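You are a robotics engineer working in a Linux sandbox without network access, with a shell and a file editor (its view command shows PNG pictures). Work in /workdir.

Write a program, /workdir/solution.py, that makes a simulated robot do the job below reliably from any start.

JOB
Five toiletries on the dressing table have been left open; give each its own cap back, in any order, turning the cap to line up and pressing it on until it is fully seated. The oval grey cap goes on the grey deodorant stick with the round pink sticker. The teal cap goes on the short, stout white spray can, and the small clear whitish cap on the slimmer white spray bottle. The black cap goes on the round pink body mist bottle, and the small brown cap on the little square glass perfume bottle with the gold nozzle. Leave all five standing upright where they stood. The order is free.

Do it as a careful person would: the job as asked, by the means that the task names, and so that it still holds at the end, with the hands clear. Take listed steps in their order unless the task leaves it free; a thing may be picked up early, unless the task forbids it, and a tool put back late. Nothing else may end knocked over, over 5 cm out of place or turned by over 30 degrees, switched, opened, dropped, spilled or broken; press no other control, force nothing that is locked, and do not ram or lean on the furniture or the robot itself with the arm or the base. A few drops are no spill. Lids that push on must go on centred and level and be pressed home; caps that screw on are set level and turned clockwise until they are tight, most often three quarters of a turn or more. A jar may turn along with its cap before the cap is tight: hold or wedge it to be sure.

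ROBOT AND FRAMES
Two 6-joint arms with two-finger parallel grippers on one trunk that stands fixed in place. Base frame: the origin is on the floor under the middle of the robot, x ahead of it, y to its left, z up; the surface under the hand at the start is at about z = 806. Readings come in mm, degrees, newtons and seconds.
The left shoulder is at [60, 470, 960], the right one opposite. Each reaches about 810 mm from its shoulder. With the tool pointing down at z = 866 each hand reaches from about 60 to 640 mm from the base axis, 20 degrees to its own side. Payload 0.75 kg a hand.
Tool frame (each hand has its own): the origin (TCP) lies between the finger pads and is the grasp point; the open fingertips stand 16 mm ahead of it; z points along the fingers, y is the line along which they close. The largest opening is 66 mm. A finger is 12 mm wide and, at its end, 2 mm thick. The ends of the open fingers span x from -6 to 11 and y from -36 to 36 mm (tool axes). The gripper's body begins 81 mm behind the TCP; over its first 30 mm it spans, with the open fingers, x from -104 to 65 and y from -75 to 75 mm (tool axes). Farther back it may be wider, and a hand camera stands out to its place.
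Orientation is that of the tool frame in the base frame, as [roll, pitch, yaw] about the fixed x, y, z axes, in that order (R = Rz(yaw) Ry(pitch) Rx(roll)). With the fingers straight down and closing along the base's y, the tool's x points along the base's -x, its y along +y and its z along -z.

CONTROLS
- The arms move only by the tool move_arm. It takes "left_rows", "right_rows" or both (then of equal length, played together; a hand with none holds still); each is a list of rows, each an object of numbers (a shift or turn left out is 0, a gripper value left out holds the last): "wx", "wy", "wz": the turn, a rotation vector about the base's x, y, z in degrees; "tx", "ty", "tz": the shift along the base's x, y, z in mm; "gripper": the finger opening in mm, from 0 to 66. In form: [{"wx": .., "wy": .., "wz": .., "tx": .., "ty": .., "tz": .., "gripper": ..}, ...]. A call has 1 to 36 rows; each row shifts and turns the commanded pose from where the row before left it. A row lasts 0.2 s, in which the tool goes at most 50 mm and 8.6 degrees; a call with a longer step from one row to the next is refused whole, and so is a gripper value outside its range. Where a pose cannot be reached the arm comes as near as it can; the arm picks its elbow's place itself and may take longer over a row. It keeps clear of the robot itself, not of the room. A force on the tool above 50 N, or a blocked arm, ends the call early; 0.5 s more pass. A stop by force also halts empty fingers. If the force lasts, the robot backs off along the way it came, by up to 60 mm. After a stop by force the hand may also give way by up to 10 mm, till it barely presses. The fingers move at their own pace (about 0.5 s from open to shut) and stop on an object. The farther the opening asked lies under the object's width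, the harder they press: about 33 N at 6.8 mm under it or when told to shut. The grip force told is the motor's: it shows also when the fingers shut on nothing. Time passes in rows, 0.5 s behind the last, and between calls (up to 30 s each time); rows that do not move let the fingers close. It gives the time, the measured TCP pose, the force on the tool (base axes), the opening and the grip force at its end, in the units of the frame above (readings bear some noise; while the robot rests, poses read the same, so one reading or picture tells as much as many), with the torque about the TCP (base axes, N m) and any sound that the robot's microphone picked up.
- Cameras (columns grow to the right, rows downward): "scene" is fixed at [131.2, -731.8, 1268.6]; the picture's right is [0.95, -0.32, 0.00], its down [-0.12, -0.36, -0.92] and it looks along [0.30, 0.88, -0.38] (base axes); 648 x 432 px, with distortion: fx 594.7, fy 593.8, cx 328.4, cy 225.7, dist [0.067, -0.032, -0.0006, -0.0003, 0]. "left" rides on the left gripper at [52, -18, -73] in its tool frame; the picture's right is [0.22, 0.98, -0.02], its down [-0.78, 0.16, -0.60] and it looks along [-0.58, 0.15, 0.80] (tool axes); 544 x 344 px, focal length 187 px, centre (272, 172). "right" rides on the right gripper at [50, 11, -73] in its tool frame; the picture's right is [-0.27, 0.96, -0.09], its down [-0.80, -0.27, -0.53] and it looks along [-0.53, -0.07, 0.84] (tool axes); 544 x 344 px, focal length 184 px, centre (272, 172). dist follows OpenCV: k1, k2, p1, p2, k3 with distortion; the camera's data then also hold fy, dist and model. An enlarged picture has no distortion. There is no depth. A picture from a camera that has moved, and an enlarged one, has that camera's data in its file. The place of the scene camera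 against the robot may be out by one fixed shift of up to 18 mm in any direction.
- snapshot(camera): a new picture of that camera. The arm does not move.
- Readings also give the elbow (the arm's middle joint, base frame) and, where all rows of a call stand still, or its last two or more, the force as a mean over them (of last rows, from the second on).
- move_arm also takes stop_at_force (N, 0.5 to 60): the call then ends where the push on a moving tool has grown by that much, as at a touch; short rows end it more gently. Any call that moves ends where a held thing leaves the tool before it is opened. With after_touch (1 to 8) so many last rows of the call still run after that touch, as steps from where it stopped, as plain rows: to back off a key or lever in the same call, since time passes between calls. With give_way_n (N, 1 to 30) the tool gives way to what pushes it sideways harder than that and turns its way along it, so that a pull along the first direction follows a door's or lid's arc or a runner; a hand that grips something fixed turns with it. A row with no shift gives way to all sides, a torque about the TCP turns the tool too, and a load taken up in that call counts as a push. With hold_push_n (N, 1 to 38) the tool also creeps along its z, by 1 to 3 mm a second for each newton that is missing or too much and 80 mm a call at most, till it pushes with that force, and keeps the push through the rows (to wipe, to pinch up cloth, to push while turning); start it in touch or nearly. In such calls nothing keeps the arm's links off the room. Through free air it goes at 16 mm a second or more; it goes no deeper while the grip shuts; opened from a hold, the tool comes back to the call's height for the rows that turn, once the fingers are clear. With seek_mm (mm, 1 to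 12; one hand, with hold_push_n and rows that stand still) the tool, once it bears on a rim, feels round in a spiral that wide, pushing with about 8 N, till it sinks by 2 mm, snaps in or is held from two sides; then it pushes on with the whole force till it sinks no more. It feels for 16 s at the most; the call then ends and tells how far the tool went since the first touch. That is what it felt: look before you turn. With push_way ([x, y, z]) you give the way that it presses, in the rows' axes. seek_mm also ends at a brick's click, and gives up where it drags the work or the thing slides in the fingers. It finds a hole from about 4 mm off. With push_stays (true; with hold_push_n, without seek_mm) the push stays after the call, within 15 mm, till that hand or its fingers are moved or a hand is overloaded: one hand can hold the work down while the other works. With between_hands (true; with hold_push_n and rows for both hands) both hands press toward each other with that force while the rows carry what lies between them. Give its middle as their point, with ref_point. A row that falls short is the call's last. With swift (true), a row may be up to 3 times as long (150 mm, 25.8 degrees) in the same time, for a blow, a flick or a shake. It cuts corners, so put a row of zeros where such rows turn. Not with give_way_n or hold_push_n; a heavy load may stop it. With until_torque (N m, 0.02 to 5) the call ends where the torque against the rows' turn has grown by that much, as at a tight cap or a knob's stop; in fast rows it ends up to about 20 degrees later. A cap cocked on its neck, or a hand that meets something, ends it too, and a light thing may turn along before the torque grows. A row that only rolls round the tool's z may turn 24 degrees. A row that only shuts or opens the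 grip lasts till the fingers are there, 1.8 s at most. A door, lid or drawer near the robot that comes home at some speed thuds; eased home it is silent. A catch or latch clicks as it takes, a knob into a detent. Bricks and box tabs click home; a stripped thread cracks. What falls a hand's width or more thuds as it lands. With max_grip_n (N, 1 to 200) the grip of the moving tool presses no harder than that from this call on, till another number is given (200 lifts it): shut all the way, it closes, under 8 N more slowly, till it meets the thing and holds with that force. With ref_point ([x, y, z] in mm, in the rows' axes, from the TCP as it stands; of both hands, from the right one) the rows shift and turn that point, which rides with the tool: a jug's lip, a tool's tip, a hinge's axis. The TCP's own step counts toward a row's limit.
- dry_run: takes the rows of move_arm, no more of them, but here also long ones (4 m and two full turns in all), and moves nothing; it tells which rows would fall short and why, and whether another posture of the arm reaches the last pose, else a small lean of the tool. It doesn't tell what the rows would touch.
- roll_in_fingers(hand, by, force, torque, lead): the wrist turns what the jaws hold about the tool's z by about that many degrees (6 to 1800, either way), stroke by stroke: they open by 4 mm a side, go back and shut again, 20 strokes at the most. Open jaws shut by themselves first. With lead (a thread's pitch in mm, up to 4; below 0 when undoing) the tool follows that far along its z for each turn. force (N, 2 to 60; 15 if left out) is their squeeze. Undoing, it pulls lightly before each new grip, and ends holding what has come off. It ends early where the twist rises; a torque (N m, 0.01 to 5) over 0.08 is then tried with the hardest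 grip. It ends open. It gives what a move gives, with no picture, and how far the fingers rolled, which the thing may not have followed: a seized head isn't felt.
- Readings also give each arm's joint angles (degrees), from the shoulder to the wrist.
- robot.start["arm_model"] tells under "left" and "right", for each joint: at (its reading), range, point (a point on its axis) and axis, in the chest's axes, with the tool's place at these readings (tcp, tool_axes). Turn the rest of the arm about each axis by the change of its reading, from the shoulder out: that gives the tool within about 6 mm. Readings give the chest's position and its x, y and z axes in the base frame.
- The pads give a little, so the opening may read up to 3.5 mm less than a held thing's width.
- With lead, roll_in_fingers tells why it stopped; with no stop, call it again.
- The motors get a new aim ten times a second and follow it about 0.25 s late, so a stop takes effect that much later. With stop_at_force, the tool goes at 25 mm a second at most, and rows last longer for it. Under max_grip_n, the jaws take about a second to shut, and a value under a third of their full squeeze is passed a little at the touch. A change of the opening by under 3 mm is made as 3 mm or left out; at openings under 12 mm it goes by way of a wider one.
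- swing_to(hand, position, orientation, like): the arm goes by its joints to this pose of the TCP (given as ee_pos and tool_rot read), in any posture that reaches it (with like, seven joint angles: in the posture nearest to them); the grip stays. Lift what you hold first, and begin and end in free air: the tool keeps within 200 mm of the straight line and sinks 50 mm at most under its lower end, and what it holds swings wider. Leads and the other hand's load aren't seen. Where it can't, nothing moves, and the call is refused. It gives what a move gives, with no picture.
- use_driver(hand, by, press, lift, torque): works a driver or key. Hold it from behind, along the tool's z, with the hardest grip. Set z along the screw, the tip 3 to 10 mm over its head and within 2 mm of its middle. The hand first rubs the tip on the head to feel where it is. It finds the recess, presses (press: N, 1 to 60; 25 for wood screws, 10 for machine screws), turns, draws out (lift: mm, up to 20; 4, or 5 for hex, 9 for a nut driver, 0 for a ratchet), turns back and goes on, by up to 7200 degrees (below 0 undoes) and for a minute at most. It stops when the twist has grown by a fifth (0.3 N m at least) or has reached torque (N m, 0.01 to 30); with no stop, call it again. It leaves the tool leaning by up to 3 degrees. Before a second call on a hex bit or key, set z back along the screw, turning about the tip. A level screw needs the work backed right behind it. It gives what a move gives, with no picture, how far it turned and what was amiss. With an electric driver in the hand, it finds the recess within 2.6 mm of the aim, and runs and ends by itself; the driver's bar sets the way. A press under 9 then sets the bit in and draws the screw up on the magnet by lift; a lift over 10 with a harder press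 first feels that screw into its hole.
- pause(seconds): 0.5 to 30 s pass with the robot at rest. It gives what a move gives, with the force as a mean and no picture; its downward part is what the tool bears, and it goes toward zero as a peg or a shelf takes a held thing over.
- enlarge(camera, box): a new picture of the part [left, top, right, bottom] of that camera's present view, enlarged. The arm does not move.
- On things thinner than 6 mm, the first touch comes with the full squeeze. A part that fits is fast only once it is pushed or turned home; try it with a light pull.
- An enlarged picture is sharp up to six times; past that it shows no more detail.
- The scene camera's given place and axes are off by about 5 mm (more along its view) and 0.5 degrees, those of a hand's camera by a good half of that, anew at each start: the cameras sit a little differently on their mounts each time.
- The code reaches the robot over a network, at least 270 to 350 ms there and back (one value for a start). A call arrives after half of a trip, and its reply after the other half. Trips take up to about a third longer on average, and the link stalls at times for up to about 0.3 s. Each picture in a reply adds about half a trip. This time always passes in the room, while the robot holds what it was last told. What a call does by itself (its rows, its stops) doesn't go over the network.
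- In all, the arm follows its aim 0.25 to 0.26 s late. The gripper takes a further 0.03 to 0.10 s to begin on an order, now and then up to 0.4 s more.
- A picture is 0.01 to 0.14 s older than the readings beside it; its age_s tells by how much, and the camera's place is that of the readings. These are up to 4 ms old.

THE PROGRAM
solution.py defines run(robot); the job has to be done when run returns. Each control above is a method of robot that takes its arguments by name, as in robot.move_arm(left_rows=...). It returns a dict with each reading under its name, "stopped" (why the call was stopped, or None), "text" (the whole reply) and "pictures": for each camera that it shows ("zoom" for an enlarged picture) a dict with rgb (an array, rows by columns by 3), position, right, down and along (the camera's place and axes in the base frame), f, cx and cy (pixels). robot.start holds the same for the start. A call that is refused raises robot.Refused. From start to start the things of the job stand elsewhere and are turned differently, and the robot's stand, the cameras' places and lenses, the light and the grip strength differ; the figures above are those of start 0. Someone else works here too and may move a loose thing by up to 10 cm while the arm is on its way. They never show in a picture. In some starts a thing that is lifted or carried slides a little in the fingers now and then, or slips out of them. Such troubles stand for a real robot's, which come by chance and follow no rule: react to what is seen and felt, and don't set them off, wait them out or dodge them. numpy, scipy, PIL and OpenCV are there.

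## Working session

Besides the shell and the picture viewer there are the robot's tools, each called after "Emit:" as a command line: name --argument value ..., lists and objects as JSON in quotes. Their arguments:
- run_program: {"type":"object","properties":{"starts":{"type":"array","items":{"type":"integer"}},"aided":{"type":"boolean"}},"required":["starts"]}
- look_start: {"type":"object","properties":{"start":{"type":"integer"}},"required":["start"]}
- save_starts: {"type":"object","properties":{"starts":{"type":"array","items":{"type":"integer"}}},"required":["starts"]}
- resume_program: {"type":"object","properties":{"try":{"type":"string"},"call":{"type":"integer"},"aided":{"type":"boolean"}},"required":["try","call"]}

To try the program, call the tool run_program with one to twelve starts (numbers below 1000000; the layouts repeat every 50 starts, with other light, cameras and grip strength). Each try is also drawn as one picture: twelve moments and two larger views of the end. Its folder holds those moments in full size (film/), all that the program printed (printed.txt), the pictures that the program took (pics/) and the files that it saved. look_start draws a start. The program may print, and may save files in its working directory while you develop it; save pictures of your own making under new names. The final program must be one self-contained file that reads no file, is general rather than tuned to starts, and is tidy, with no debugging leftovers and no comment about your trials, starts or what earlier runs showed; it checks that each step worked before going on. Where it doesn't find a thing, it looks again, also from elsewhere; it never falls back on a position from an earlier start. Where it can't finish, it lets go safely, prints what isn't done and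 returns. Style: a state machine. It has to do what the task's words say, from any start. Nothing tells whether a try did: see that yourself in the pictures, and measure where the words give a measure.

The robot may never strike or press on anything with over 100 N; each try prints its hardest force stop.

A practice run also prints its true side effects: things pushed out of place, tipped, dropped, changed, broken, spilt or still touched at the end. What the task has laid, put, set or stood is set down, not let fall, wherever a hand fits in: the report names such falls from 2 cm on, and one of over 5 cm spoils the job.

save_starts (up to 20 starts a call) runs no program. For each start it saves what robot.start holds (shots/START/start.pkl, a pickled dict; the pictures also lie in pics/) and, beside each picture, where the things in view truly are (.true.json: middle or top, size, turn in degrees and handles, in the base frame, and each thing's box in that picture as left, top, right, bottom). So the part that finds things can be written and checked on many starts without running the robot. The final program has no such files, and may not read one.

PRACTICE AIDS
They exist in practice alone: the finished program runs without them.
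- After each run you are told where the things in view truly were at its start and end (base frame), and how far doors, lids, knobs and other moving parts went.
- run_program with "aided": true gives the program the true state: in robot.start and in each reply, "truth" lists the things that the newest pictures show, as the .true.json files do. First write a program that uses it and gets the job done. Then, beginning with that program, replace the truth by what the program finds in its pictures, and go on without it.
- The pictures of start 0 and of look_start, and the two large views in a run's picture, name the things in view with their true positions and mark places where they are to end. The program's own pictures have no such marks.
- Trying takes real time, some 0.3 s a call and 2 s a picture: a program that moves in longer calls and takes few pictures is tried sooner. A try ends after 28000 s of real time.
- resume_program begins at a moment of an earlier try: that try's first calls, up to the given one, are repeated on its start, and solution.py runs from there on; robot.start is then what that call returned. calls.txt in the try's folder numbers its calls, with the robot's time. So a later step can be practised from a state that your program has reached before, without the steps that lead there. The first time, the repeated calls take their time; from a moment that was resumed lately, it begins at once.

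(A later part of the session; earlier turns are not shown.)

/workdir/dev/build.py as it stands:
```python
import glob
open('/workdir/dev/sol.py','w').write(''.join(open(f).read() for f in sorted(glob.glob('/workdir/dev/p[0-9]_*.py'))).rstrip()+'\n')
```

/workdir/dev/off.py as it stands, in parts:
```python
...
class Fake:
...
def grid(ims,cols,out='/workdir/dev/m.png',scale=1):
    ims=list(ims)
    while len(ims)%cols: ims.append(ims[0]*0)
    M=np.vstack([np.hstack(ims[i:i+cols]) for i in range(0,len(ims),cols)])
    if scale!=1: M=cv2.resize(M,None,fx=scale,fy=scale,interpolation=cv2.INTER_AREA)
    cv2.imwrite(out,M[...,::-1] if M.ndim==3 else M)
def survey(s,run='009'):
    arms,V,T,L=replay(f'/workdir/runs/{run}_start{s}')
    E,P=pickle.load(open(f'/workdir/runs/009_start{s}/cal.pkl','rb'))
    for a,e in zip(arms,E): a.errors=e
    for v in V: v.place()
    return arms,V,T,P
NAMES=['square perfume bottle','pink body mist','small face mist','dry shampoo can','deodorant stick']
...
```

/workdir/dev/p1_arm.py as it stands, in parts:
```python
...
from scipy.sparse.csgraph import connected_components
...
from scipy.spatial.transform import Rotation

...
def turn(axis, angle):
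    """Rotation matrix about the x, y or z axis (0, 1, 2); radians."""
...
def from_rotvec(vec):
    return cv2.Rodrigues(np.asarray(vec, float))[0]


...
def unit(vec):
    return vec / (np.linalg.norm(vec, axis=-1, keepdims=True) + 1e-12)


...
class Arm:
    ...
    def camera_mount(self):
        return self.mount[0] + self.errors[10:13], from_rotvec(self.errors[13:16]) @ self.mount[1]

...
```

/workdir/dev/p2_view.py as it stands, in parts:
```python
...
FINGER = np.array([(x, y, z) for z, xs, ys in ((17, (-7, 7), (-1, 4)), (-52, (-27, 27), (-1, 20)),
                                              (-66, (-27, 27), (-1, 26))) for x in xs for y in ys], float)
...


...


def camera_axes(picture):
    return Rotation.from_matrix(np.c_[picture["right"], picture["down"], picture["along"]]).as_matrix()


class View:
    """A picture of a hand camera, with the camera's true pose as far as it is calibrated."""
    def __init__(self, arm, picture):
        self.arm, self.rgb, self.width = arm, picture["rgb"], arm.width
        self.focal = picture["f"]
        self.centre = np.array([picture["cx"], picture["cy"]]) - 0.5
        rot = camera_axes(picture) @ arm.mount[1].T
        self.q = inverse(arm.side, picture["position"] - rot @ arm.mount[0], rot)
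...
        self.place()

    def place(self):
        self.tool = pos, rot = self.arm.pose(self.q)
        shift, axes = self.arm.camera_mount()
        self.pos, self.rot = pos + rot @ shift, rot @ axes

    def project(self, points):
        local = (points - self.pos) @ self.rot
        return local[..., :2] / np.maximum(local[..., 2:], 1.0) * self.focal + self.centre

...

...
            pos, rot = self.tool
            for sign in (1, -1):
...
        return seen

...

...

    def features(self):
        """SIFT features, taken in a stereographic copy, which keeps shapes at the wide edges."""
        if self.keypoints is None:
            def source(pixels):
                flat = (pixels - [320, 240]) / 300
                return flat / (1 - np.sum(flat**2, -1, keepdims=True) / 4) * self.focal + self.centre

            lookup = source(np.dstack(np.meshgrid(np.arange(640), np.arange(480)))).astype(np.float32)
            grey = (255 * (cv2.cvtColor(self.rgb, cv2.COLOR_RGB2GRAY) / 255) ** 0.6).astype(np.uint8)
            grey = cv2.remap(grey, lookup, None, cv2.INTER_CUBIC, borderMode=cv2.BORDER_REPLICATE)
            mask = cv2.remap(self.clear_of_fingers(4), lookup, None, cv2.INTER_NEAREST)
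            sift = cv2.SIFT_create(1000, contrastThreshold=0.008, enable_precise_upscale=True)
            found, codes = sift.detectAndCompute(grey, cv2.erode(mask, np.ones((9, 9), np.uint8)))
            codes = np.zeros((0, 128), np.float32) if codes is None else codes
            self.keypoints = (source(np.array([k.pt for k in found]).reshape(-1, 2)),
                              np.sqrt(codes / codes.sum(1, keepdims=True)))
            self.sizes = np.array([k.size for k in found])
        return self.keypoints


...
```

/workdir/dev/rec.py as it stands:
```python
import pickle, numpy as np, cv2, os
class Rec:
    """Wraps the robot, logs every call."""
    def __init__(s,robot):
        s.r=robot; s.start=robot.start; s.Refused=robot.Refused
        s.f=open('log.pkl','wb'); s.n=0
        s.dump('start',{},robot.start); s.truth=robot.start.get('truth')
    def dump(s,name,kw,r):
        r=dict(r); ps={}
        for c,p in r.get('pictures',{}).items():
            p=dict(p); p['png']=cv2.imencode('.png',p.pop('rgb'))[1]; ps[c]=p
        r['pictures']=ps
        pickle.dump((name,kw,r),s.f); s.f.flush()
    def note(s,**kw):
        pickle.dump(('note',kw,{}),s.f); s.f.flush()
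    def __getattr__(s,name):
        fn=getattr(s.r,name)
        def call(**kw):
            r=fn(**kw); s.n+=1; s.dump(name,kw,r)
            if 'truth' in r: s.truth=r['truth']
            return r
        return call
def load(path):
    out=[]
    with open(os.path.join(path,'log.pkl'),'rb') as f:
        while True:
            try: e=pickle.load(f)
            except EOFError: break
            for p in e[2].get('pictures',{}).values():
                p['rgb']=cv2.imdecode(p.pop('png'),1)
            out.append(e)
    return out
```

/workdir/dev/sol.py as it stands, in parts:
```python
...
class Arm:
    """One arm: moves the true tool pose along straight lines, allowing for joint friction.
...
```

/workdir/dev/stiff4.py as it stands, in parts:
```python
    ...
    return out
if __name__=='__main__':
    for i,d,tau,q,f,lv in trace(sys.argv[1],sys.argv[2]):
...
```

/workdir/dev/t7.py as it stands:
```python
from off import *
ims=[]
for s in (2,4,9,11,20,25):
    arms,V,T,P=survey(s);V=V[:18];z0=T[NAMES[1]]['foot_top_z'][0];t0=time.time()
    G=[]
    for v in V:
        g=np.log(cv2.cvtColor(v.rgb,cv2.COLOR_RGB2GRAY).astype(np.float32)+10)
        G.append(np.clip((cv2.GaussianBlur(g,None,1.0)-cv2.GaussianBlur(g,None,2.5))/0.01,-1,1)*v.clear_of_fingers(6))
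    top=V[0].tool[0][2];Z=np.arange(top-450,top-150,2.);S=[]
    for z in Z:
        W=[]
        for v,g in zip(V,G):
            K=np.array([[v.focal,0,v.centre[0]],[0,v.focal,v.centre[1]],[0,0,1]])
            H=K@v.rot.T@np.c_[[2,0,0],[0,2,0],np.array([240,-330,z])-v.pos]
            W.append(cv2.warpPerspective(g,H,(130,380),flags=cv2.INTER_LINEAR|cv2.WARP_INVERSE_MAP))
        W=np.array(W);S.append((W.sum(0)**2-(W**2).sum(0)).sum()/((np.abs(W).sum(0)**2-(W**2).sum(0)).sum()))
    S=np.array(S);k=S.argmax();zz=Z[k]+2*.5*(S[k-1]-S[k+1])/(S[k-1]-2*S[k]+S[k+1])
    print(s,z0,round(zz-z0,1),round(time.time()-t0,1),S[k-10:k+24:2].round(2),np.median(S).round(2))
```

View /workdir/dev/m.png

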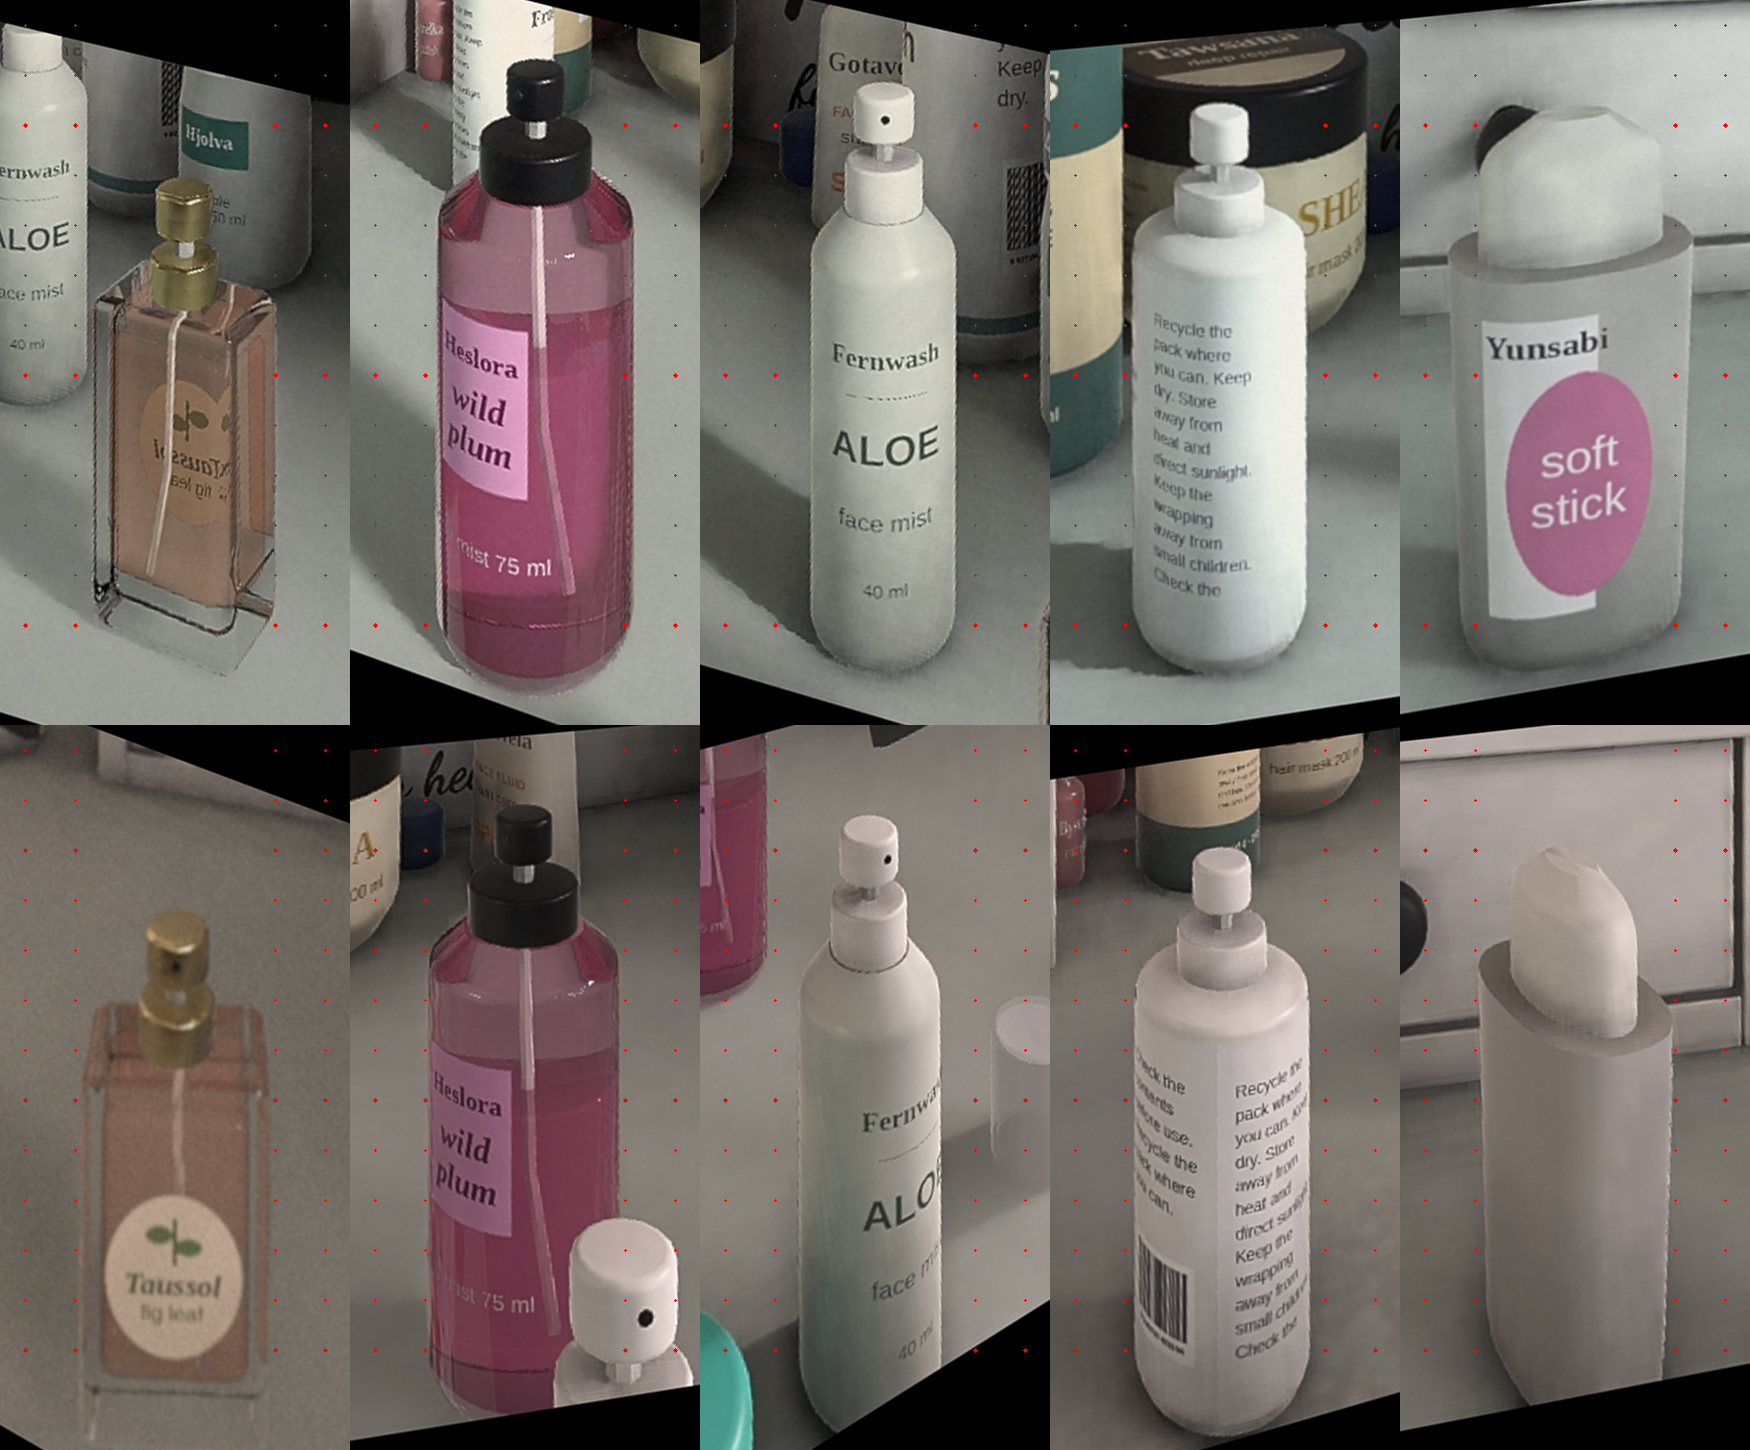

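```bash
cd /workdir
cat > dev/p3_things.py <<'E'
# -------------------------------------------------------------------- things

def loft(*rings, squareness=2.0):
    """Corners of a convex solid through rings (height, half length[, half width])."""
    angles = np.linspace(0, 2 * np.pi, 32, endpoint=False)
    circle = np.c_[np.cos(angles), np.sin(angles)]
    circle = np.sign(circle) * np.abs(circle) ** (2 / squareness)
    return np.vstack([np.c_[circle * ring[1:], np.full(len(angles), ring[0])] for ring in rings])


# Each shape is a list of convex parts, from the top down, at its usual size.
SHAPES = {
    "perfume bottle": [loft((79.0, 5.4), (87.0, 5.4), (87.8, 4.6)), loft((66.3, 6.6), (73.0, 6.6), (73.5, 6.0)),
                       loft((0, 16.0, 10.6), (62.0, 16.0, 10.6), (66.0, 13.0, 8.5), squareness=10)],
    "body mist": [loft((102.3, 5.1), (110.2, 5.1), (111.0, 4.4)), loft((88.2, 10.7), (96.2, 10.7), (97.0, 9.8)),
                  loft((0, 16.5), (3.0, 18.5), (82.0, 18.5), (88.0, 12.0))],
    "spray bottle": [loft((98.3, 5.6), (105.8, 5.6), (106.5, 4.9)), loft((83.6, 7.3), (92.4, 7.3), (93.0, 6.7)),
                     loft((0, 12.0), (3.0, 13.5), (75.5, 13.5), (83.5, 8.0))],
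    "spray can": [loft((92.2, 5.9), (99.8, 5.9), (100.5, 5.1)), loft((80.0, 9.1), (86.4, 9.1), (87.0, 8.4)),
                  loft((0, 15.0), (3.0, 17.0), (74.0, 17.0), (78.0, 14.5))],
    "deodorant stick": [loft((73.5, 18.2, 10.0), (86.0, 18.0, 9.8), (93.0, 14.5, 7.5), (98.0, 7.0, 3.0), squareness=2.5),
                        loft((73.5, 24.5, 14.15), squareness=2.5),
                        loft((0, 22.5, 13.0), (73.5, 24.5, 14.15), squareness=2.5)],
    "brown cap": [loft((0, 10.5), (28.2, 10.5), (29.7, 9.2))],
    "black cap": [loft((0, 17.0), (32.3, 17.0), (34.0, 15.2))],
    "clear cap": [loft((0, 11.15), (29.2, 11.15), (30.7, 9.9))],
    "teal cap": [loft((0, 17.2), (34.2, 17.2), (36.0, 15.4))],
    "oval cap": [loft((0, 24.5, 14.15), (22.0, 24.0, 13.8), (30.0, 20.0, 11.5), (34.3, 12.0, 6.5), squareness=2.5)],
}
PAIRS = {"brown cap": "perfume bottle", "black cap": "body mist", "clear cap": "spray bottle",
         "teal cap": "spray can", "oval cap": "deodorant stick"}


class Thing:
    """A shape with a state: its foot (3), yaw, tilt (2), and the logs of its width and height scales."""

    def __init__(self, name, state, parts=None):
        self.name, self.state = name, np.array(state, float)
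        self.parts = parts or SHAPES[name]

    @property
    def foot(self):
        return self.state[:3]

    @property
    def size(self):
        return np.ptp(np.vstack(self.parts), axis=0) * np.exp(self.state[[6, 6, 7]])

    @property
    def top(self):
        return self.world(np.array([0, 0, self.parts[0][:, 2].max()]))

    def world(self, points, state=None):
        state = self.state if state is None else state
        rot = from_rotvec([state[4], state[5], 0]) @ turn(2, state[3])
        return (points * np.exp(state[[6, 6, 7]])) @ rot.T + state[:3]

    def outline(self, view, spacing):
        """Points of the shape, about spacing mm apart, on its outline in a view, and their normals there."""
        spacing *= view.focal / np.linalg.norm(self.top - view.pos)
        points, normals, covers = [], [], []
        for part in self.parts:
            pixels = view.project(self.world(part))
            ring = cv2.convexHull(pixels.astype(np.float32), returnPoints=False)[:, 0]
            after = np.roll(ring, -1)
            sides = pixels[after] - pixels[ring]
            outward = unit(sides[:, ::-1] * [1, -1])
            ends = np.r_[0, np.cumsum(np.linalg.norm(sides, axis=1))]
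            count = int(np.clip(ends[-1] / spacing, 8, 300))
            along = np.interp((np.arange(count) + 0.5) / count * ends[-1], ends, np.arange(len(ends)))
            side, share = along.astype(int), (along % 1)[:, None]
            places = pixels[ring[side]] + share * sides[side]
            bare = np.ones(count, bool)
            for directions, bounds in covers:
                bare &= (places @ directions.T - bounds).max(1) > 0.5
            covers.append((outward, np.sum(outward * pixels[ring], 1)))
            points.append((part[ring[side]] * (1 - share) + part[after[side]] * share)[bare])
            normals.append(outward[side][bare])
        return np.vstack(points), np.vstack(normals)

    def edges(self, view, reach, spacing):
        """Outline points in sight, their normals, the edges within reach mm of them, and how plain these are."""
        points, normals = self.outline(view, spacing)
        seen = view.sees(self.world(points), self)
        points, normals = points[seen], normals[seen]
        scale = view.focal / np.linalg.norm(self.top - view.pos)
        return (points, normals, *view.edges_near(view.project(self.world(points)), normals, 1.5 + reach * scale), scale)

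    def fit(self, views, leeway, reaches=(4, 2.5, 1.5, 0.8), spacing=2.0):
        """Draw the outline onto the edges in the views; leeway is how far each state value may give.

        Gives the share of the outline that then lies on an edge.
        """
        begin, steps = self.state.copy(), np.diag(leeway) * 1e-3
        for reach in reaches:
            found = [self.edges(view, reach, spacing) for view in views]
            if sum(len(f[0]) for f in found) < 12:
                return 0.0
            points, normals, edges, plain = (np.concatenate([f[k] for f in found]) for k in range(4))
            owner = np.repeat(np.arange(len(views)), [len(f[0]) for f in found])
            slack = 0.5 + 0.4 * reach * np.array([f[4] for f in found])[owner]

            def gaps(state):
                places = self.world(points, state)
                pixels = np.vstack([view.project(places[owner == k]) for k, view in enumerate(views)])
                return np.sum((pixels - edges) * normals, 1) / slack

            off = gaps(self.state)
            slopes = np.array([gaps(self.state + step) - off for step in steps]).T * 1e3
            for _ in range(4):
                weights = 0.3 * plain / (1 + off**2) ** 1.5
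                change = -np.linalg.solve(slopes.T * weights @ slopes + np.eye(len(begin)),
                                          slopes.T @ (weights * off) + (self.state - begin) / leeway)
                self.state, off = self.state + change * leeway, off + slopes @ change
        return float(np.mean(plain * np.exp(-off**2 / 2)))


def leeway(place=0.0, height=0.0, yaw=0.0, tilt=0.0, size=0.0):
    """How far a fit may move a thing: mm, mm, degrees, degrees and a share of its size."""
    return np.array([place, place, height, np.radians(yaw), np.radians(tilt), np.radians(tilt), size, size]) + 1e-6


E
python3 - <<'E'
s=open('/workdir/dev/p2_view.py').read()
s=s.replace('''    def features(self):''','''    def sees(self, points, thing):
        """Which points of a thing lie in the picture, hidden neither by a finger nor by the cap in the hand."""
        pixels = self.project(points)
        seen = np.all((pixels > 3) & (pixels < np.array(self.rgb.shape[1::-1]) - 4), 1)
        if thing.name != "fingers":
            pos, rot = self.tool
            for sign in (1, -1):
                eye, ends = ((p - pos) @ rot * [1, sign, 1] - [0, self.width / 2, 0] for p in (self.pos, points))
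                seen &= ~crosses(FINGER_FACES, eye, ends + 5 * unit(eye - ends))
        return seen

    def smooth(self):
        if self.smoothed is None:
            self.smoothed = cv2.GaussianBlur(self.rgb.astype(np.float32), None, 0.8)
        return self.smoothed

    def edges_near(self, pixels, normals, reach):
        """For each pixel the best edge within reach along its normal, and how plain it is, from 0 to 1."""
        if not len(pixels):
            return pixels, np.zeros(0)
        across = np.arange(-np.ceil(reach) - 1, np.ceil(reach) + 1.1, 0.5)
        lines = pixels[:, None] + across[:, None] * normals[:, None]
        sideways = 1.5 * (normals[:, ::-1] * [1, -1])[:, None]
        strips = np.array([cv2.remap(self.smooth(), (lines + k * sideways).astype(np.float32), None, cv2.INTER_LINEAR,
                                     borderMode=cv2.BORDER_REPLICATE) for k in (-1, 0, 1)])
        mean = strips.mean(0)
        rise = np.sum((mean[:, 2:] - mean[:, :-2]) ** 2, -1)
        askew = np.sum((strips[2] - strips[0])[:, 1:-1] ** 2, -1) / 9
        plain = (rise / (rise + 8 * askew + 6))[:, 1:-1]
        before, here, after = (np.sqrt(rise[:, k:rise.shape[1] - 2 + k]) for k in range(3))
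        across = across[2:-2]
        plain *= (here >= before) & (here > after)
        best = np.arange(len(pixels)), np.argmax(plain * here**0.4 * np.exp(-0.7 * (across / reach) ** 2), 1)
        finer = 0.25 * (before - after)[best] / np.minimum((before + after - 2 * here)[best], -1e-6)
        return pixels + (across[best[1]] + np.clip(finer, -0.25, 0.25))[:, None] * normals, plain[best]

    def features(self):''')
s=s.replace("        self.keypoints = None\n        self.place()","        self.keypoints = self.smoothed = None\n        self.place()")
s=s.replace('''def camera_axes(picture):''','''FINGER_FACES = ConvexHull(FINGER).equations


def crosses(faces, eye, points):
    """Which of the lines from the eye to the points pass through a convex solid."""
    at_eye, at_end = faces[:, :3] @ eye + faces[:, 3], points @ faces[:, :3].T + faces[:, 3]
    share = at_eye / (at_eye - at_end + 1e-9)
    enter = np.where(at_eye > 0, np.where(at_end > 0, 2, share), 0).max(1, initial=0)
    return enter < np.where((at_eye <= 0) & (at_end > 0), share, 1).min(1, initial=1)


def camera_axes(picture):''').replace("float)\n\n\nFINGER_FACES","float)\nFINGER_FACES")
open('/workdir/dev/p2_view.py','w').write(s)
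s=open('/workdir/dev/p1_arm.py').read()
s=s.replace("from scipy.spatial.transform","from scipy.spatial import ConvexHull\nfrom scipy.spatial.transform")
open('/workdir/dev/p1_arm.py','w').write(s)
E
python3 dev/build.py
cat >> dev/off.py <<'E'
TN=dict(zip(['perfume bottle','body mist','spray bottle','spray can','deodorant stick','brown cap','black cap','clear cap','teal cap','oval cap'],NAMES+[n+' cap' for n in NAMES]))
def true_thing(T,name):
    t=T[TN[name]];th=Thing(name,[*t['centre'][:2],t['foot_top_z'][0],np.radians(t['yaw']),0,0,0,0])
    h=th.parts[1][:,2].max() if name in list(TN)[:4] else th.size[2]
    th.state[6:]=np.log([t['size'][0]/th.size[0],t['size'][2]/h]);return th
def draw(v,th,im=None,col=(255,255,0),sp=1.5):
    im=v.rgb.copy() if im is None else im
    p,n=th.outline(v,sp);w=th.world(p)
    for u,s in zip(v.project(w),v.sees(w,th)):
        if 0<=u[0]<im.shape[1]-1 and 0<=u[1]<im.shape[0]-1: im[int(round(u[1])),int(round(u[0]))]=col if s else (255,0,0)
    return im
def crop(v,th,S=300,sp=1.5):
    px=v.project(th.world(np.vstack(th.parts)));c=(px.min(0)+px.max(0))/2;k=S/(np.ptp(px,axis=0).max()*1.2);o=c-S/2/k
    im=cv2.warpAffine(v.rgb,np.array([[k,0,-k*o[0]],[0,k,-k*o[1]]]),(S,S),flags=cv2.INTER_CUBIC)
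    p,n=th.outline(v,sp);w=th.world(p)
    for u,s in zip((v.project(w)-o)*k,v.sees(w,th)): cv2.circle(im,tuple(int(t*16) for t in u),12,(255,255,0) if s else (255,0,0),-1,cv2.LINE_AA,4)
    return im
E
cat > dev/t9.py <<'E'
from off import *
ims=[]
for s in (2,20,25):
    arms,V,T,P=survey(s,'015');L=load(f'runs/015_start{s}')
    for n in TN:
        vs=[v for v in V if L[v.i-1][1].get('thing')==TN[n]];th=true_thing(T,n);s0=th.state.copy();t0=time.time()
        sc=th.fit(vs,leeway(5,3,10,0,.05));d=th.state-s0
        print(s,n.ljust(16),len(vs),round(sc,2),d[:3],np.degrees(d[3]).round(1),d[6:]*100,round(time.time()-t0,3))
        if s==2: ims+=[crop(v,th,330,3) for v in vs[:2]]
grid(ims,5)
E
python3 dev/t9.py
```

```text
2 perfume bottle   3 0.61 [ 2.11 -1.26  1.47] 0.0 [ 0.91 -1.63] 0.026
2 body mist        3 0.77 [ 1.53 -1.46  1.1 ] -0.7 [ 0.01 -0.48] 0.03
2 spray bottle     3 0.82 [ 1.23 -1.38 -0.11] -1.6 [0.08 0.3 ] 0.025
2 spray can        3 0.73 [1.49 0.55 1.01] 7.8 [ 2.25 -0.24] 0.031
2 deodorant stick  3 0.58 [0.89 0.19 2.3 ] 0.4 [-1.03 -3.22] 0.033
2 brown cap        3 0.91 [ 1.34 -1.17  0.75] 0.4 [-0.23  0.62] 0.024
2 black cap        3 0.92 [ 1.85 -0.82  0.65] 0.2 [-0.45  0.72] 0.024
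2 clear cap        3 0.73 [ 0.99 -0.38  0.86] 2.8 [-7.67 -0.14] 0.026
2 teal cap         3 0.86 [ 0.78 -0.29  0.34] -1.0 [1.46 0.22] 0.042
2 oval cap         3 0.64 [ 1.62 -0.16  1.5 ] 0.5 [ 3.41 -7.87] 0.037
20 perfume bottle   3 0.4 [-2.46 -1.37  7.55] 0.2 [-0.55 -4.41] 0.023
20 body mist        3 0.72 [ 1.01 -0.21 -1.15] 5.7 [ 0.09 -2.28] 0.024
20 spray bottle     3 0.73 [ 0.92  0.42 -3.02] -3.4 [0.3  0.71] 0.021
20 spray can        3 0.71 [ 1.72 -0.06 -3.21] -4.1 [2.94 0.57] 0.021
20 deodorant stick  3 0.55 [ 2.61  0.1  -1.51] 1.0 [-0.25 -1.49] 0.027
20 brown cap        3 0.91 [-2.87 -1.28 -2.3 ] -0.8 [-1.14  0.74] 0.016
20 black cap        3 0.83 [-2.71 -1.36 -1.18] -0.1 [-0.93  0.98] 0.02
20 clear cap        3 0.78 [ 0.1   0.32 -2.3 ] 0.0 [ 0.96 -1.06] 0.015
20 teal cap         3 0.84 [ 1.52  0.34 -1.75] -0.4 [-0.54 -1.44] 0.016
20 oval cap         3 0.58 [ 1.09  1.   -0.07] -0.9 [ 2.26 -4.78] 0.019
25 perfume bottle   3 0.54 [ 1.34 -0.07  1.52] -1.0 [-2.1  -3.89] 0.026
25 body mist        3 0.61 [ 1.42 -0.92 -0.04] 5.1 [-3.66 -2.21] 0.023
25 spray bottle     3 0.7 [ 1.21 -0.04 -1.2 ] -4.2 [ 1.73 -0.55] 0.02
25 spray can        3 0.72 [ 0.16 -0.12 -2.18] -7.3 [1.73 0.28] 0.022
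25 deodorant stick  3 0.59 [-0.06 -1.   -0.14] -0.2 [-0.66 -2.32] 0.023
25 brown cap        3 0.81 [ 1.25 -0.65 -1.53] 0.2 [-3.73  1.78] 0.013
25 black cap        3 0.89 [ 0.99  0.03 -2.55] 0.1 [-2.38  2.22] 0.016
25 clear cap        3 0.89 [ 2.27 -0.62 -2.94] 1.3 [ 0.73 -0.83] 0.014
25 teal cap         3 0.87 [ 0.41 -1.51 -0.26] -0.9 [ 1.07 -0.33] 0.015
25 oval cap         3 0.73 [ 1.3  -1.4   0.65] 0.1 [ 3.68 -6.01] 0.015
```

View /workdir/dev/m.png

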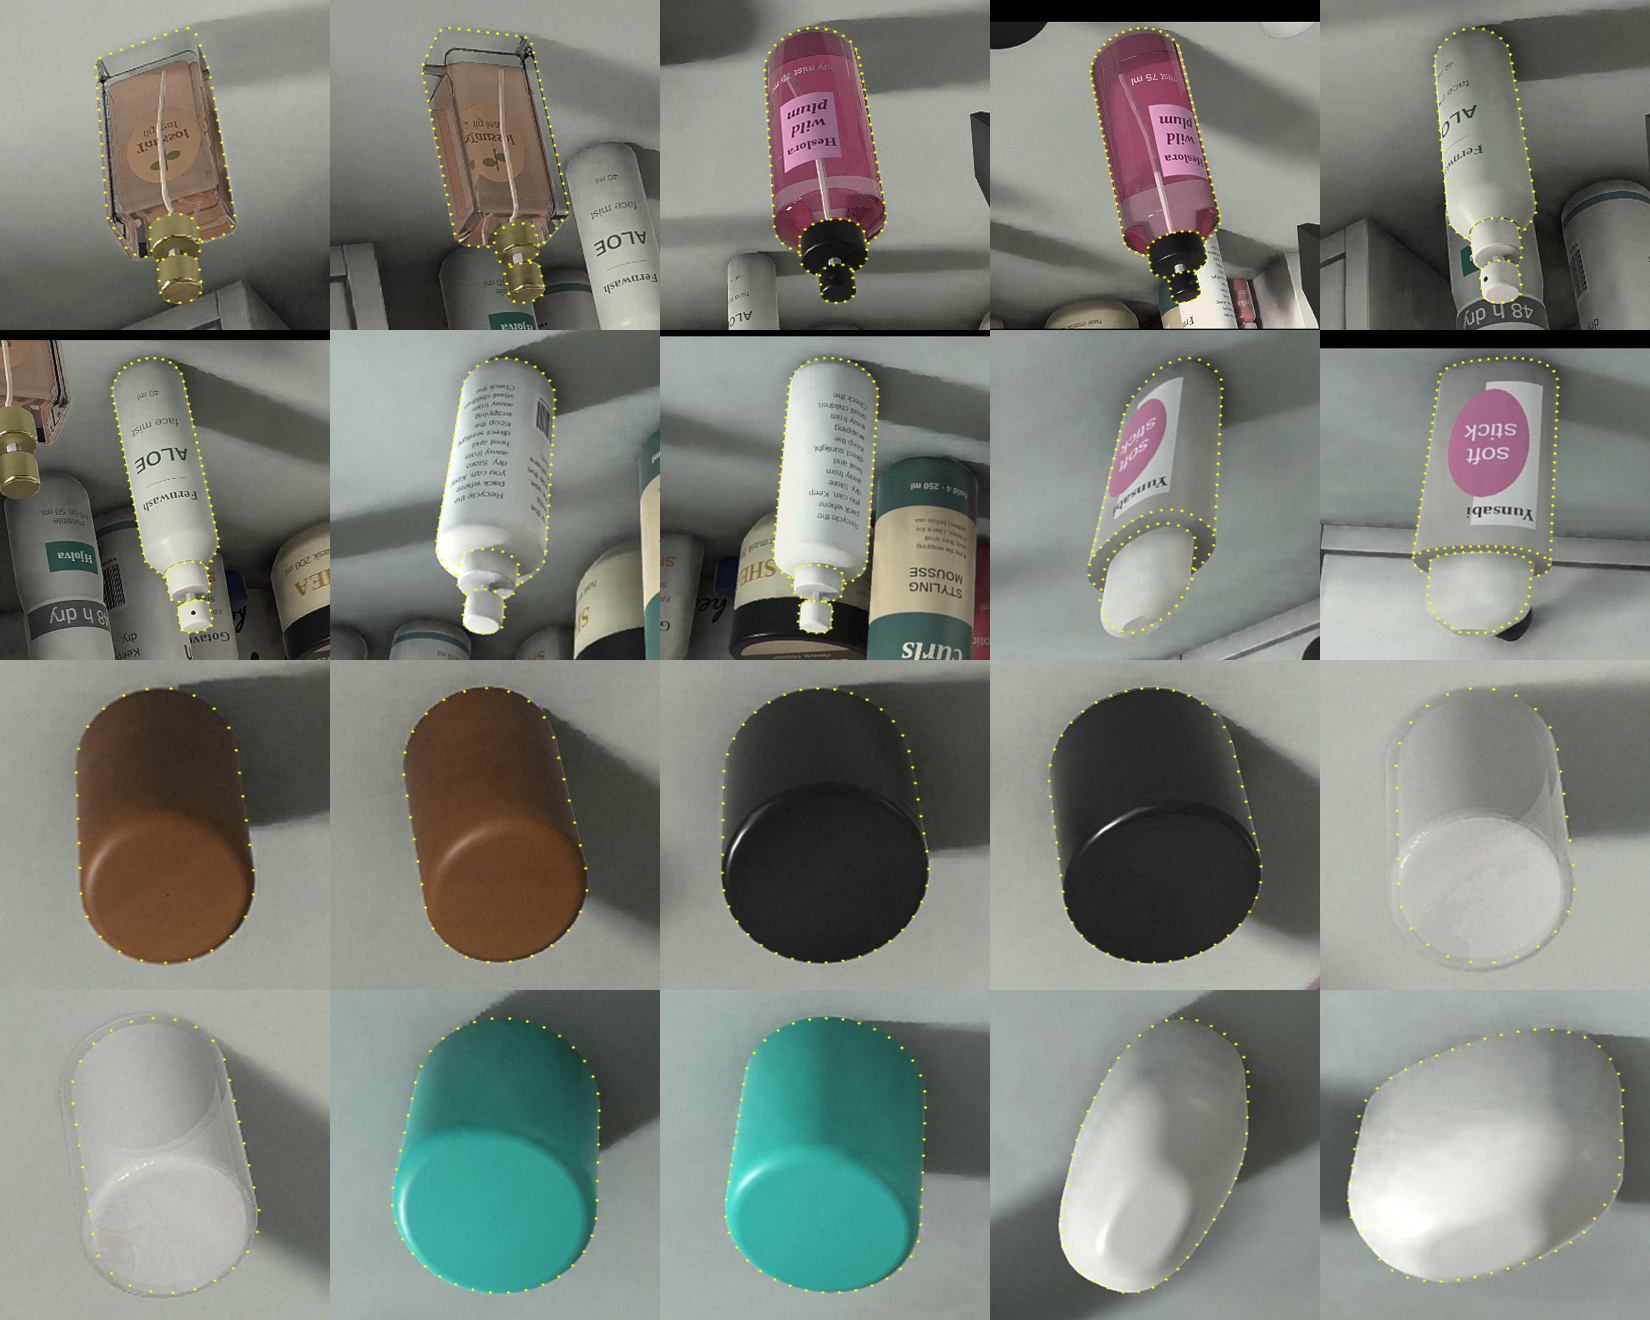

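```bash
cd /workdir && grep -A32 "^small face" runs/014_start4/out.txt | cut -c1-150 | sed -n '8,28p'; cat > dev/t10.py <<'E'
from off import *
R0={
 "perfume bottle": [([(79.0, 5.4), (86.6, 5.4), (87.8, 4.4)],2), ([(66.3, 6.6), (72.6, 6.6), (73.5, 5.8)],2),([(0, 16.0, 10.6), (61.0, 16.0, 10.6), (66.0, 13.0, 8.5)],10)],
 "body mist": [([(102.3, 5.1), (109.8, 5.1), (111.0, 4.1)],2), ([(88.2, 10.7), (96.0, 10.7), (97.0, 9.8)],2),([(0, 16.5), (3.0, 18.5), (82.0, 18.5), (88.0, 12.0)],2)],
 "spray bottle": [([(98.3, 5.6), (105.4, 5.6), (106.5, 4.6)],2), ([(83.6, 7.3), (92.2, 7.3), (93.0, 6.5)],2),([(0, 12.0), (3.0, 13.5), (75.5, 13.5), (83.5, 8.0)],2)],
 "spray can": [([(92.2, 5.9), (99.4, 5.9), (100.5, 4.9)],2), ([(80.0, 9.1), (86.2, 9.1), (87.0, 8.3)],2),([(0, 15.0), (3.0, 17.0), (74.0, 17.0), (78.0, 14.5)],2)],
 "deodorant stick": [([(73.5, 18.2, 10.0), (86.0, 18.0, 9.8), (93.0, 14.5, 7.5), (98.0, 7.0, 3.0)],0),([(73.5, 24.5, 14.15)],0),([(0, 22.5, 13.0), (73.5, 24.5, 14.15)],0)],
 "brown cap": [([(0, 10.5), (28.2, 10.5), (29.7, 9.2)],2)],
 "black cap": [([(0, 17.0), (32.3, 17.0), (34.0, 15.2)],2)],
 "teal cap": [([(0, 17.2), (34.2, 17.2), (36.0, 15.4)],2)],
 "oval cap": [([(0, 24.5, 14.15), (19.0, 24.5, 14.15), (27.0, 21.5, 12.5), (34.3, 10.0, 5.5)],0)]}
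class Wide(Thing):
    def world(s,p,state=None): return Thing.world(s,p[...,:3],state)
def build(spec,x,sq):
    k=0;out=[]
    for rings,q in spec:
        rr=[]
        for r in rings: rr.append(tuple(x[k:k+len(r)]));k+=len(r)
        out.append(loft(*rr,squareness=q or sq))
    return out
def refine(name,spec,data,sq=2,builder=build,prior=1.0,lee=leeway(5,1.5,10,0,.012),reaches=(4,2.5,2,1.5,1.5,1,1,1,.7,.7,.7),x0=None):
    x0=np.array([v for rings,q in spec for r in rings for v in r],float) if x0 is None else x0;x=x0.copy();K=len(x)
    TH=[Wide(name,s0,[0]) for vs,s0 in data]
    for reach in reaches:
        base=builder(spec,x,sq);D=[builder(spec,x+e,sq) for e in np.eye(K)]
        parts=[np.hstack([b]+[d[i]-b for d in D]) for i,b in enumerate(base)]
        N=K+8*len(data);A=np.eye(N);g=np.r_[(x-x0)/prior,np.concatenate([(t.state-s0)/lee for t,(vs,s0) in zip(TH,data)])];sc=[]
        for j,(t,(vs,s0)) in enumerate(zip(TH,data)):
            t.parts=parts
            for v in vs:
                p,n,e,pl,scale=t.edges(v,reach,1.0);sl=.5+.4*reach*scale
                if not len(p): continue
                f=lambda P,st:np.sum((v.project(t.world(P,st))-e)*n,1)/sl
                off=f(p,t.state);J=np.zeros((len(p),N))
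                for k in range(K): J[:,k]=(f(p[:,:3]+1e-3*p[:,3+3*k:6+3*k],t.state)-off)*1e3*prior
                for k in range(8): J[:,K+8*j+k]=(f(p,t.state+np.eye(8)[k]*lee*1e-3)-off)*1e3
                w=.3*pl/(1+off**2)**1.5;A+=J.T*w@J;g+=J.T@(w*off);sc+=list(pl*np.exp(-off**2/2))
        d=-np.linalg.solve(A,g);x+=d[:K]*prior
        for j,t in enumerate(TH): t.state+=d[K+8*j:K+8*j+8]*lee
    return x,np.mean(sc),[t.state-s0 for t,(vs,s0) in zip(TH,data)]
if __name__=='__main__':
  D={s:(survey(s,'015'),load(f'runs/015_start{s}')) for s in (2,20,25)}
  for n,spec in R0.items():
    data=[]
    for s,((arms,V,T,P),L) in D.items():
        s0=true_thing(T,n).state;s0[2]+={2:.6,20:-2,25:-1.5}[s]
        data.append(([v for v in V if L[v.i-1][1].get('thing')==TN[n]],s0))
    for sq in ((2,2.3,2.6) if spec[0][1]==0 else (2,)):
        x,sc,ds=refine(n,spec,data,sq);print(n,sq,round(sc,2),x.round(1),[d[6:].round(3)*100 for d in ds])
E
python3 dev/t10.py
```

```text
  z 14 [ 0.12  0.73 16.74] [3.5 4.5 6.2] 
  z 11 [ 0.5   0.22 13.94] [3.5 4.3 5.8] 
  z 8 [-0.39 -0.63 10.33] [4.5 6.  5.8] 
  z 5 [-0.7  -1.07  7.32] [2.4 2.  6.4] 
  z 2 [ 0.48 -0.49  4.02] [5.7 6.  5.7] 
  z -1 [ 0.41 -0.61  1.32] [ 0.  -0.3  4.7] 
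  z -4 [1.24 0.62 0.43] [4.2 3.6 7.1] 
  touch [1.24 0.62 0.43] [4.2 3.6 7.1] 18.6 [small [460, -54, 770] t1 y-70] [small [461, -54, 829] t1 y-103] 
  F4 [-0.08  0.45  0.34] [-1.4 -1.5  7.7] 18.6 [small [460, -54, 770] t1 y-70] [small [460, -55, 829] t1 y-103] 
  F7 [ 0.47 -0.24  0.25] [1.5 0.7 9.7] 18.6 [small [460, -55, 770] t0 y-70] [small [460, -55, 829] t1 y-103] 
  F10 [ 0.23 -0.46  0.24] [-7.4 -8.9 10.9] 18.6 [small [460, -55, 770] t0 y-70] [small [460, -55, 829] t0 y-103] 
  F13 [ 0.24 -0.5   0.22] [ 0.1 -1.9 16.4] 18.6 [small [460, -55, 770] t0 y-70] [small [460, -55, 829] t0 y-103] 
  F16 [ 0.05 -0.38  0.23] [ 7.5  6.2 19.2] 18.6 [small [460, -55, 770] t0 y-70] [small [460, -55, 829] t0 y-103] 
  F19 [ 0.21 -0.12  0.15] [11.9 11.3 24. ] 18.6 [small [460, -54, 770] t0 y-70] [small [460, -55, 829] t1 y-103] 
  F22 [ 0.16 -0.08  0.07] [ 6.7  6.8 23.7] 18.6 [small [459, -56, 770] t2 y-71] [small [457, -57, 820] t2 y-105] 
  F25 [ -2.49  -2.49 -10.14] [ 0.6 -1.2 20.1] 18.4 [small [459, -56, 770] t2 y-71] [small [457, -57, 820] t2 y-105] 
  relax [ -2.51  -2.26 -10.03] [4.5 4.9 1. ] 18.4 [small [459, -56, 770] t2 y-71] [small [458, -57, 820] t2 y-105] 
  pull [-3.29 -3.13 -5.23] [16.8 18.  -5.6] 18.3 [small [458, -57, 775] t2 y-72] [small [457, -58, 825] t2 y-105] 
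  down [-3.14 -3.09 -8.7 ] [-4.5 -5.3  2.2] 18.3 [small [458, -57, 772] t2 y-71] [small [457, -58, 822] t2 y-105] 
  open [-2.21 -2.28 -6.99] [-4.7 -5.2 -1.7] 39.3 [small [460, -54, 770] t0 y-71] [small [460, -54, 820] t0 y-105] 
  end [small [460.0, -54.0, 770.0] t0 y-71.0] [small [460.0, -54.0, 820.0] t0 y-105.0] -9.0
perfume bottle 2 0.6 [78.8  5.4 86.4  5.5 87.3  4.3 65.6  6.6 72.8  6.8 73.7  5.9  1.3 15.8 10.3 62.  16.1 10.4 65.1 14.3  9.5] [array([1.4, 0.3]), array([ 0.3, -0.3]), array([-1.4, -1.3])]
body mist 2 0.71 [102.1   5.2 109.9   5.5 110.7   4.4  88.   10.2  96.   10.5  96.9  10.4   0.1  16.2   3.6  18.   81.5  18.5  88.   12. ] [array([ 0.8, -0.1]), array([ 1.2, -0.7]), array([-2.2, -0.7])]
spray bottle 2 0.75 [ 98.5   5.5 105.4   5.7 106.4   5.5  83.3   7.2  92.6   7.4  93.1   6.5  -0.7  12.1   3.3  13.7  75.1  13.6  83.4   7.9] [array([-0.5, -0.4]), array([-0.3,  0.1]), array([0.9, 0.4])]
spray can 2 0.75 [ 92.2   5.7  99.5   5.8 100.3   5.3  79.    8.9  86.4   9.   86.9   8.3   0.1  16.    3.3  17.4  75.1  17.3  77.6  14.9] [array([ 0.3, -0.7]), array([0.8, 0.1]), array([-0.6, -0.1])]
deodorant stick 2 0.65 [72.4 18.5  8.9 87.4 18.8  8.8 92.9 16.1  7.2 98.   7.3  4.  72.6 25.  14.6  1.7 22.3 13.8 72.8 24.8 15.5] [array([ 0.8, -0.2]), array([ 0.1, -0.9]), array([ 0.3, -0.1])]
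deodorant stick 2.3 0.69 [72.7 18.2  8.8 87.1 18.9  8.2 92.6 16.4  7.6 98.3  7.4  3.8 72.7 24.6 14.3  1.6 22.  13.2 72.4 24.6 14.8] [array([ 0.3, -0.9]), array([ 0.3, -0.6]), array([-0. , -0.1])]
deodorant stick 2.6 0.68 [72.8 17.9  8.8 86.8 18.9  7.8 92.5 16.3  7.6 98.3  7.2  3.6 72.8 24.3 14.2  1.2 21.7 12.7 72.9 24.4 14.4] [array([ 0. , -0.9]), array([ 0.3, -0.5]), array([-0.4,  0.1])]
brown cap 2 0.85 [-0.2 10.3 28.4 10.3 29.8  9.2] [array([ 1.1, -0. ]), array([0.4, 0. ]), array([-1.5,  0.1])]
black cap 2 0.87 [-0.3 16.7 32.6 16.8 34.1 15.3] [array([ 0.6, -0.3]), array([0.3, 0. ]), array([-1. ,  0.4])]
teal cap 2 0.85 [ 0.3 17.4 34.2 17.3 36.2 15.5] [array([0.8, 0.2]), array([-1.2, -0.5]), array([0.4, 0.4])]
oval cap 2 0.53 [ 0.2 25.4 14.6 19.1 25.7 15.5 27.9 22.4 12.9 34.3 10.   5.5] [array([ 0.2, -0.2]), array([ 0.4, -0. ]), array([1. , 0.6])]
oval cap 2.3 0.71 [ 0.3 24.8 14.5 19.8 25.4 15.  27.1 22.4 12.9 34.3 10.   5.5] [array([ 0.2, -0.4]), array([0.1, 0. ]), array([0.7, 0.6])]
oval cap 2.6 0.75 [ 0.1 24.5 14.4 20.5 25.2 14.6 26.8 21.9 12.7 34.3 10.   5.5] [array([-0. , -0.4]), array([0.2, 0.2]), array([0.4, 0.6])]
```

```bash
cd /workdir && python3 - <<'E'
s=open('dev/p3_things.py').read()
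i=s.index('SHAPES = {');j=s.index('PAIRS =')
s=s[:i]+'''SHAPES = {
    "perfume bottle": [loft((78.8, 5.45), (86.4, 5.45), (87.3, 4.4)),
                       loft((65.6, 6.7), (72.8, 6.7), (73.6, 5.9)),
                       loft((0.8, 16.0, 10.4), (62.0, 16.0, 10.4), (65.2, 14.2, 9.4), squareness=10)],
    "body mist": [loft((102.1, 5.35), (109.9, 5.35), (110.7, 4.4)),
                  loft((88.0, 10.4), (96.2, 10.4), (97.0, 10.0)),
                  loft((0, 16.2), (3.6, 18.3), (81.5, 18.5), (88.0, 12.0))],
    "spray bottle": [loft((98.5, 5.6), (105.5, 5.6), (106.5, 5.3)),
                     loft((83.3, 7.3), (92.5, 7.3), (93.1, 6.5)),
                     loft((0, 12.3), (3.3, 13.6), (75.1, 13.6), (83.4, 7.9))],
    "spray can": [loft((92.2, 5.75), (99.5, 5.75), (100.3, 5.3)),
                  loft((79.0, 8.95), (86.4, 8.95), (86.9, 8.3)),
                  loft((0, 16.0), (3.3, 17.35), (75.1, 17.35), (77.6, 14.9))],
    "deodorant stick": [loft((72.7, 18.2, 8.7), (87.0, 18.8, 8.2), (92.6, 16.4, 7.5), (98.2, 7.3, 3.7), squareness=2.5),
                        loft((72.7, 24.45, 14.3), squareness=2.5),
                        loft((1.0, 21.8, 12.8), (72.7, 24.45, 14.4), squareness=2.5)],
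    "brown cap": [loft((0, 10.35), (28.4, 10.35), (29.9, 9.2))],
    "black cap": [loft((0, 16.8), (32.7, 16.8), (34.2, 15.3))],
    "clear cap": [loft((29.8, 10.2)), loft((0, 10.2), (29.5, 10.2)), loft((0, 11.15), (29.4, 11.15), (30.7, 10.0))],
    "teal cap": [loft((0, 17.35), (34.1, 17.35), (36.0, 15.5))],
    "oval cap": [loft((0, 24.6, 14.4), (20.3, 25.2, 14.7), (26.9, 22.1, 12.8), (34.3, 10.0, 5.5), squareness=2.5)],
}
'''+s[j:]
open('dev/p3_things.py','w').write(s)
E
python3 dev/build.py; cat > dev/t11.py <<'E'
from t10 import *
import copy
def tooled(v):
    u=copy.copy(v);u.pos,u.rot=v.arm.mount[0],v.arm.camera_mount()[1];return u
def fb(spec,x,sq,w=66):
    z,xa,xb,yi,yo,Xa,Xb,Yi,Yo=x
    p=np.array([(a,b,z) for a in (xa,xb) for b in (yi,yo)]+[(a,b,-25) for a in (Xa,Xb) for b in (Yi,Yo)])+[0,w/2,0]
    return [p,p*[1,-1,1]]
class F(Wide):
    def outline(s,v,sp):
        p,n=Thing.outline(s,v,sp);k=p[:,2]>-24;return p[k],n[k]
import t10;t10.Wide=F
data=[]
for s in range(35):
    d=pickle.load(open(f'shots/{s}/start.pkl','rb'))
    for side in ('left','right'):
        a=Arm(Fake(d),side);data.append(([tooled(View(a,d['pictures'][side]))],np.zeros(8)))
E=[]
for s in (2,4,9,11,20,25):
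    arms,V,T,P=survey(s)
    for a in arms: data.append(([tooled(v) for v in V[:18] if v.arm is a][:5],np.zeros(8)));E.append(a.errors[10:13])
x,sc,ds=refine('fingers',None,data,builder=fb,prior=2.0,lee=leeway(3,3),reaches=(7,6,5,4,3,2,2,1,1,.7,.7),x0=np.array([16,-6,6,0,2,-18,18,1.5,15.]))
print(x,sc);ds=np.array(ds)[:,:3];print(np.median(ds[:70],0),ds[:70].mean(0),ds[:70].std(0),np.abs(ds).max(0))
for d,e in zip(ds[70:],E): print(-d,e)
ims=[]
for k in (0,1,2,3,4,5,70,71,73):
    th=F('fingers',np.r_[ds[k],np.zeros(5)],fb(0,x,0));ims.append(draw(data[k][0][0],th))
grid(ims,3)
E
python3 dev/t11.py
```

```text
[ 15.19  -1.27   8.41  -0.5    1.43 -15.55  16.43   3.42  19.29] 0.8396191372882156
[0.16 0.78 0.24] [0.2  0.63 0.19] [2.25 2.05 3.19] [6.02 5.53 9.73]
[-2.19  2.23  4.31] [-1.66  2.    3.36]
[-0.45 -1.22  0.47] [ 0.26 -0.89 -0.58]
[-1.14  0.15  9.73] [-0.22  0.06  8.14]
[ 2.58 -2.05 -4.53] [ 3.28 -1.5  -5.42]
[ 1.08 -0.68  2.33] [ 2.33 -0.88  0.68]
[-0.49 -2.9   0.99] [-0.44 -2.36 -0.04]
[-3.95  1.5   4.53] [-3.97  0.87  2.31]
[ 2.92 -2.53 -0.77] [ 4.42 -2.18 -1.13]
[-0.14  5.   -3.43] [ 0.33  4.28 -3.31]
[-0.35  1.16 -1.19] [-0.23  1.89 -1.73]
[ 0.03 -1.96 -3.32] [ 0.63 -2.01 -6.  ]
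[-2.   -1.59  3.98] [-1.02 -1.97  4.48]
```

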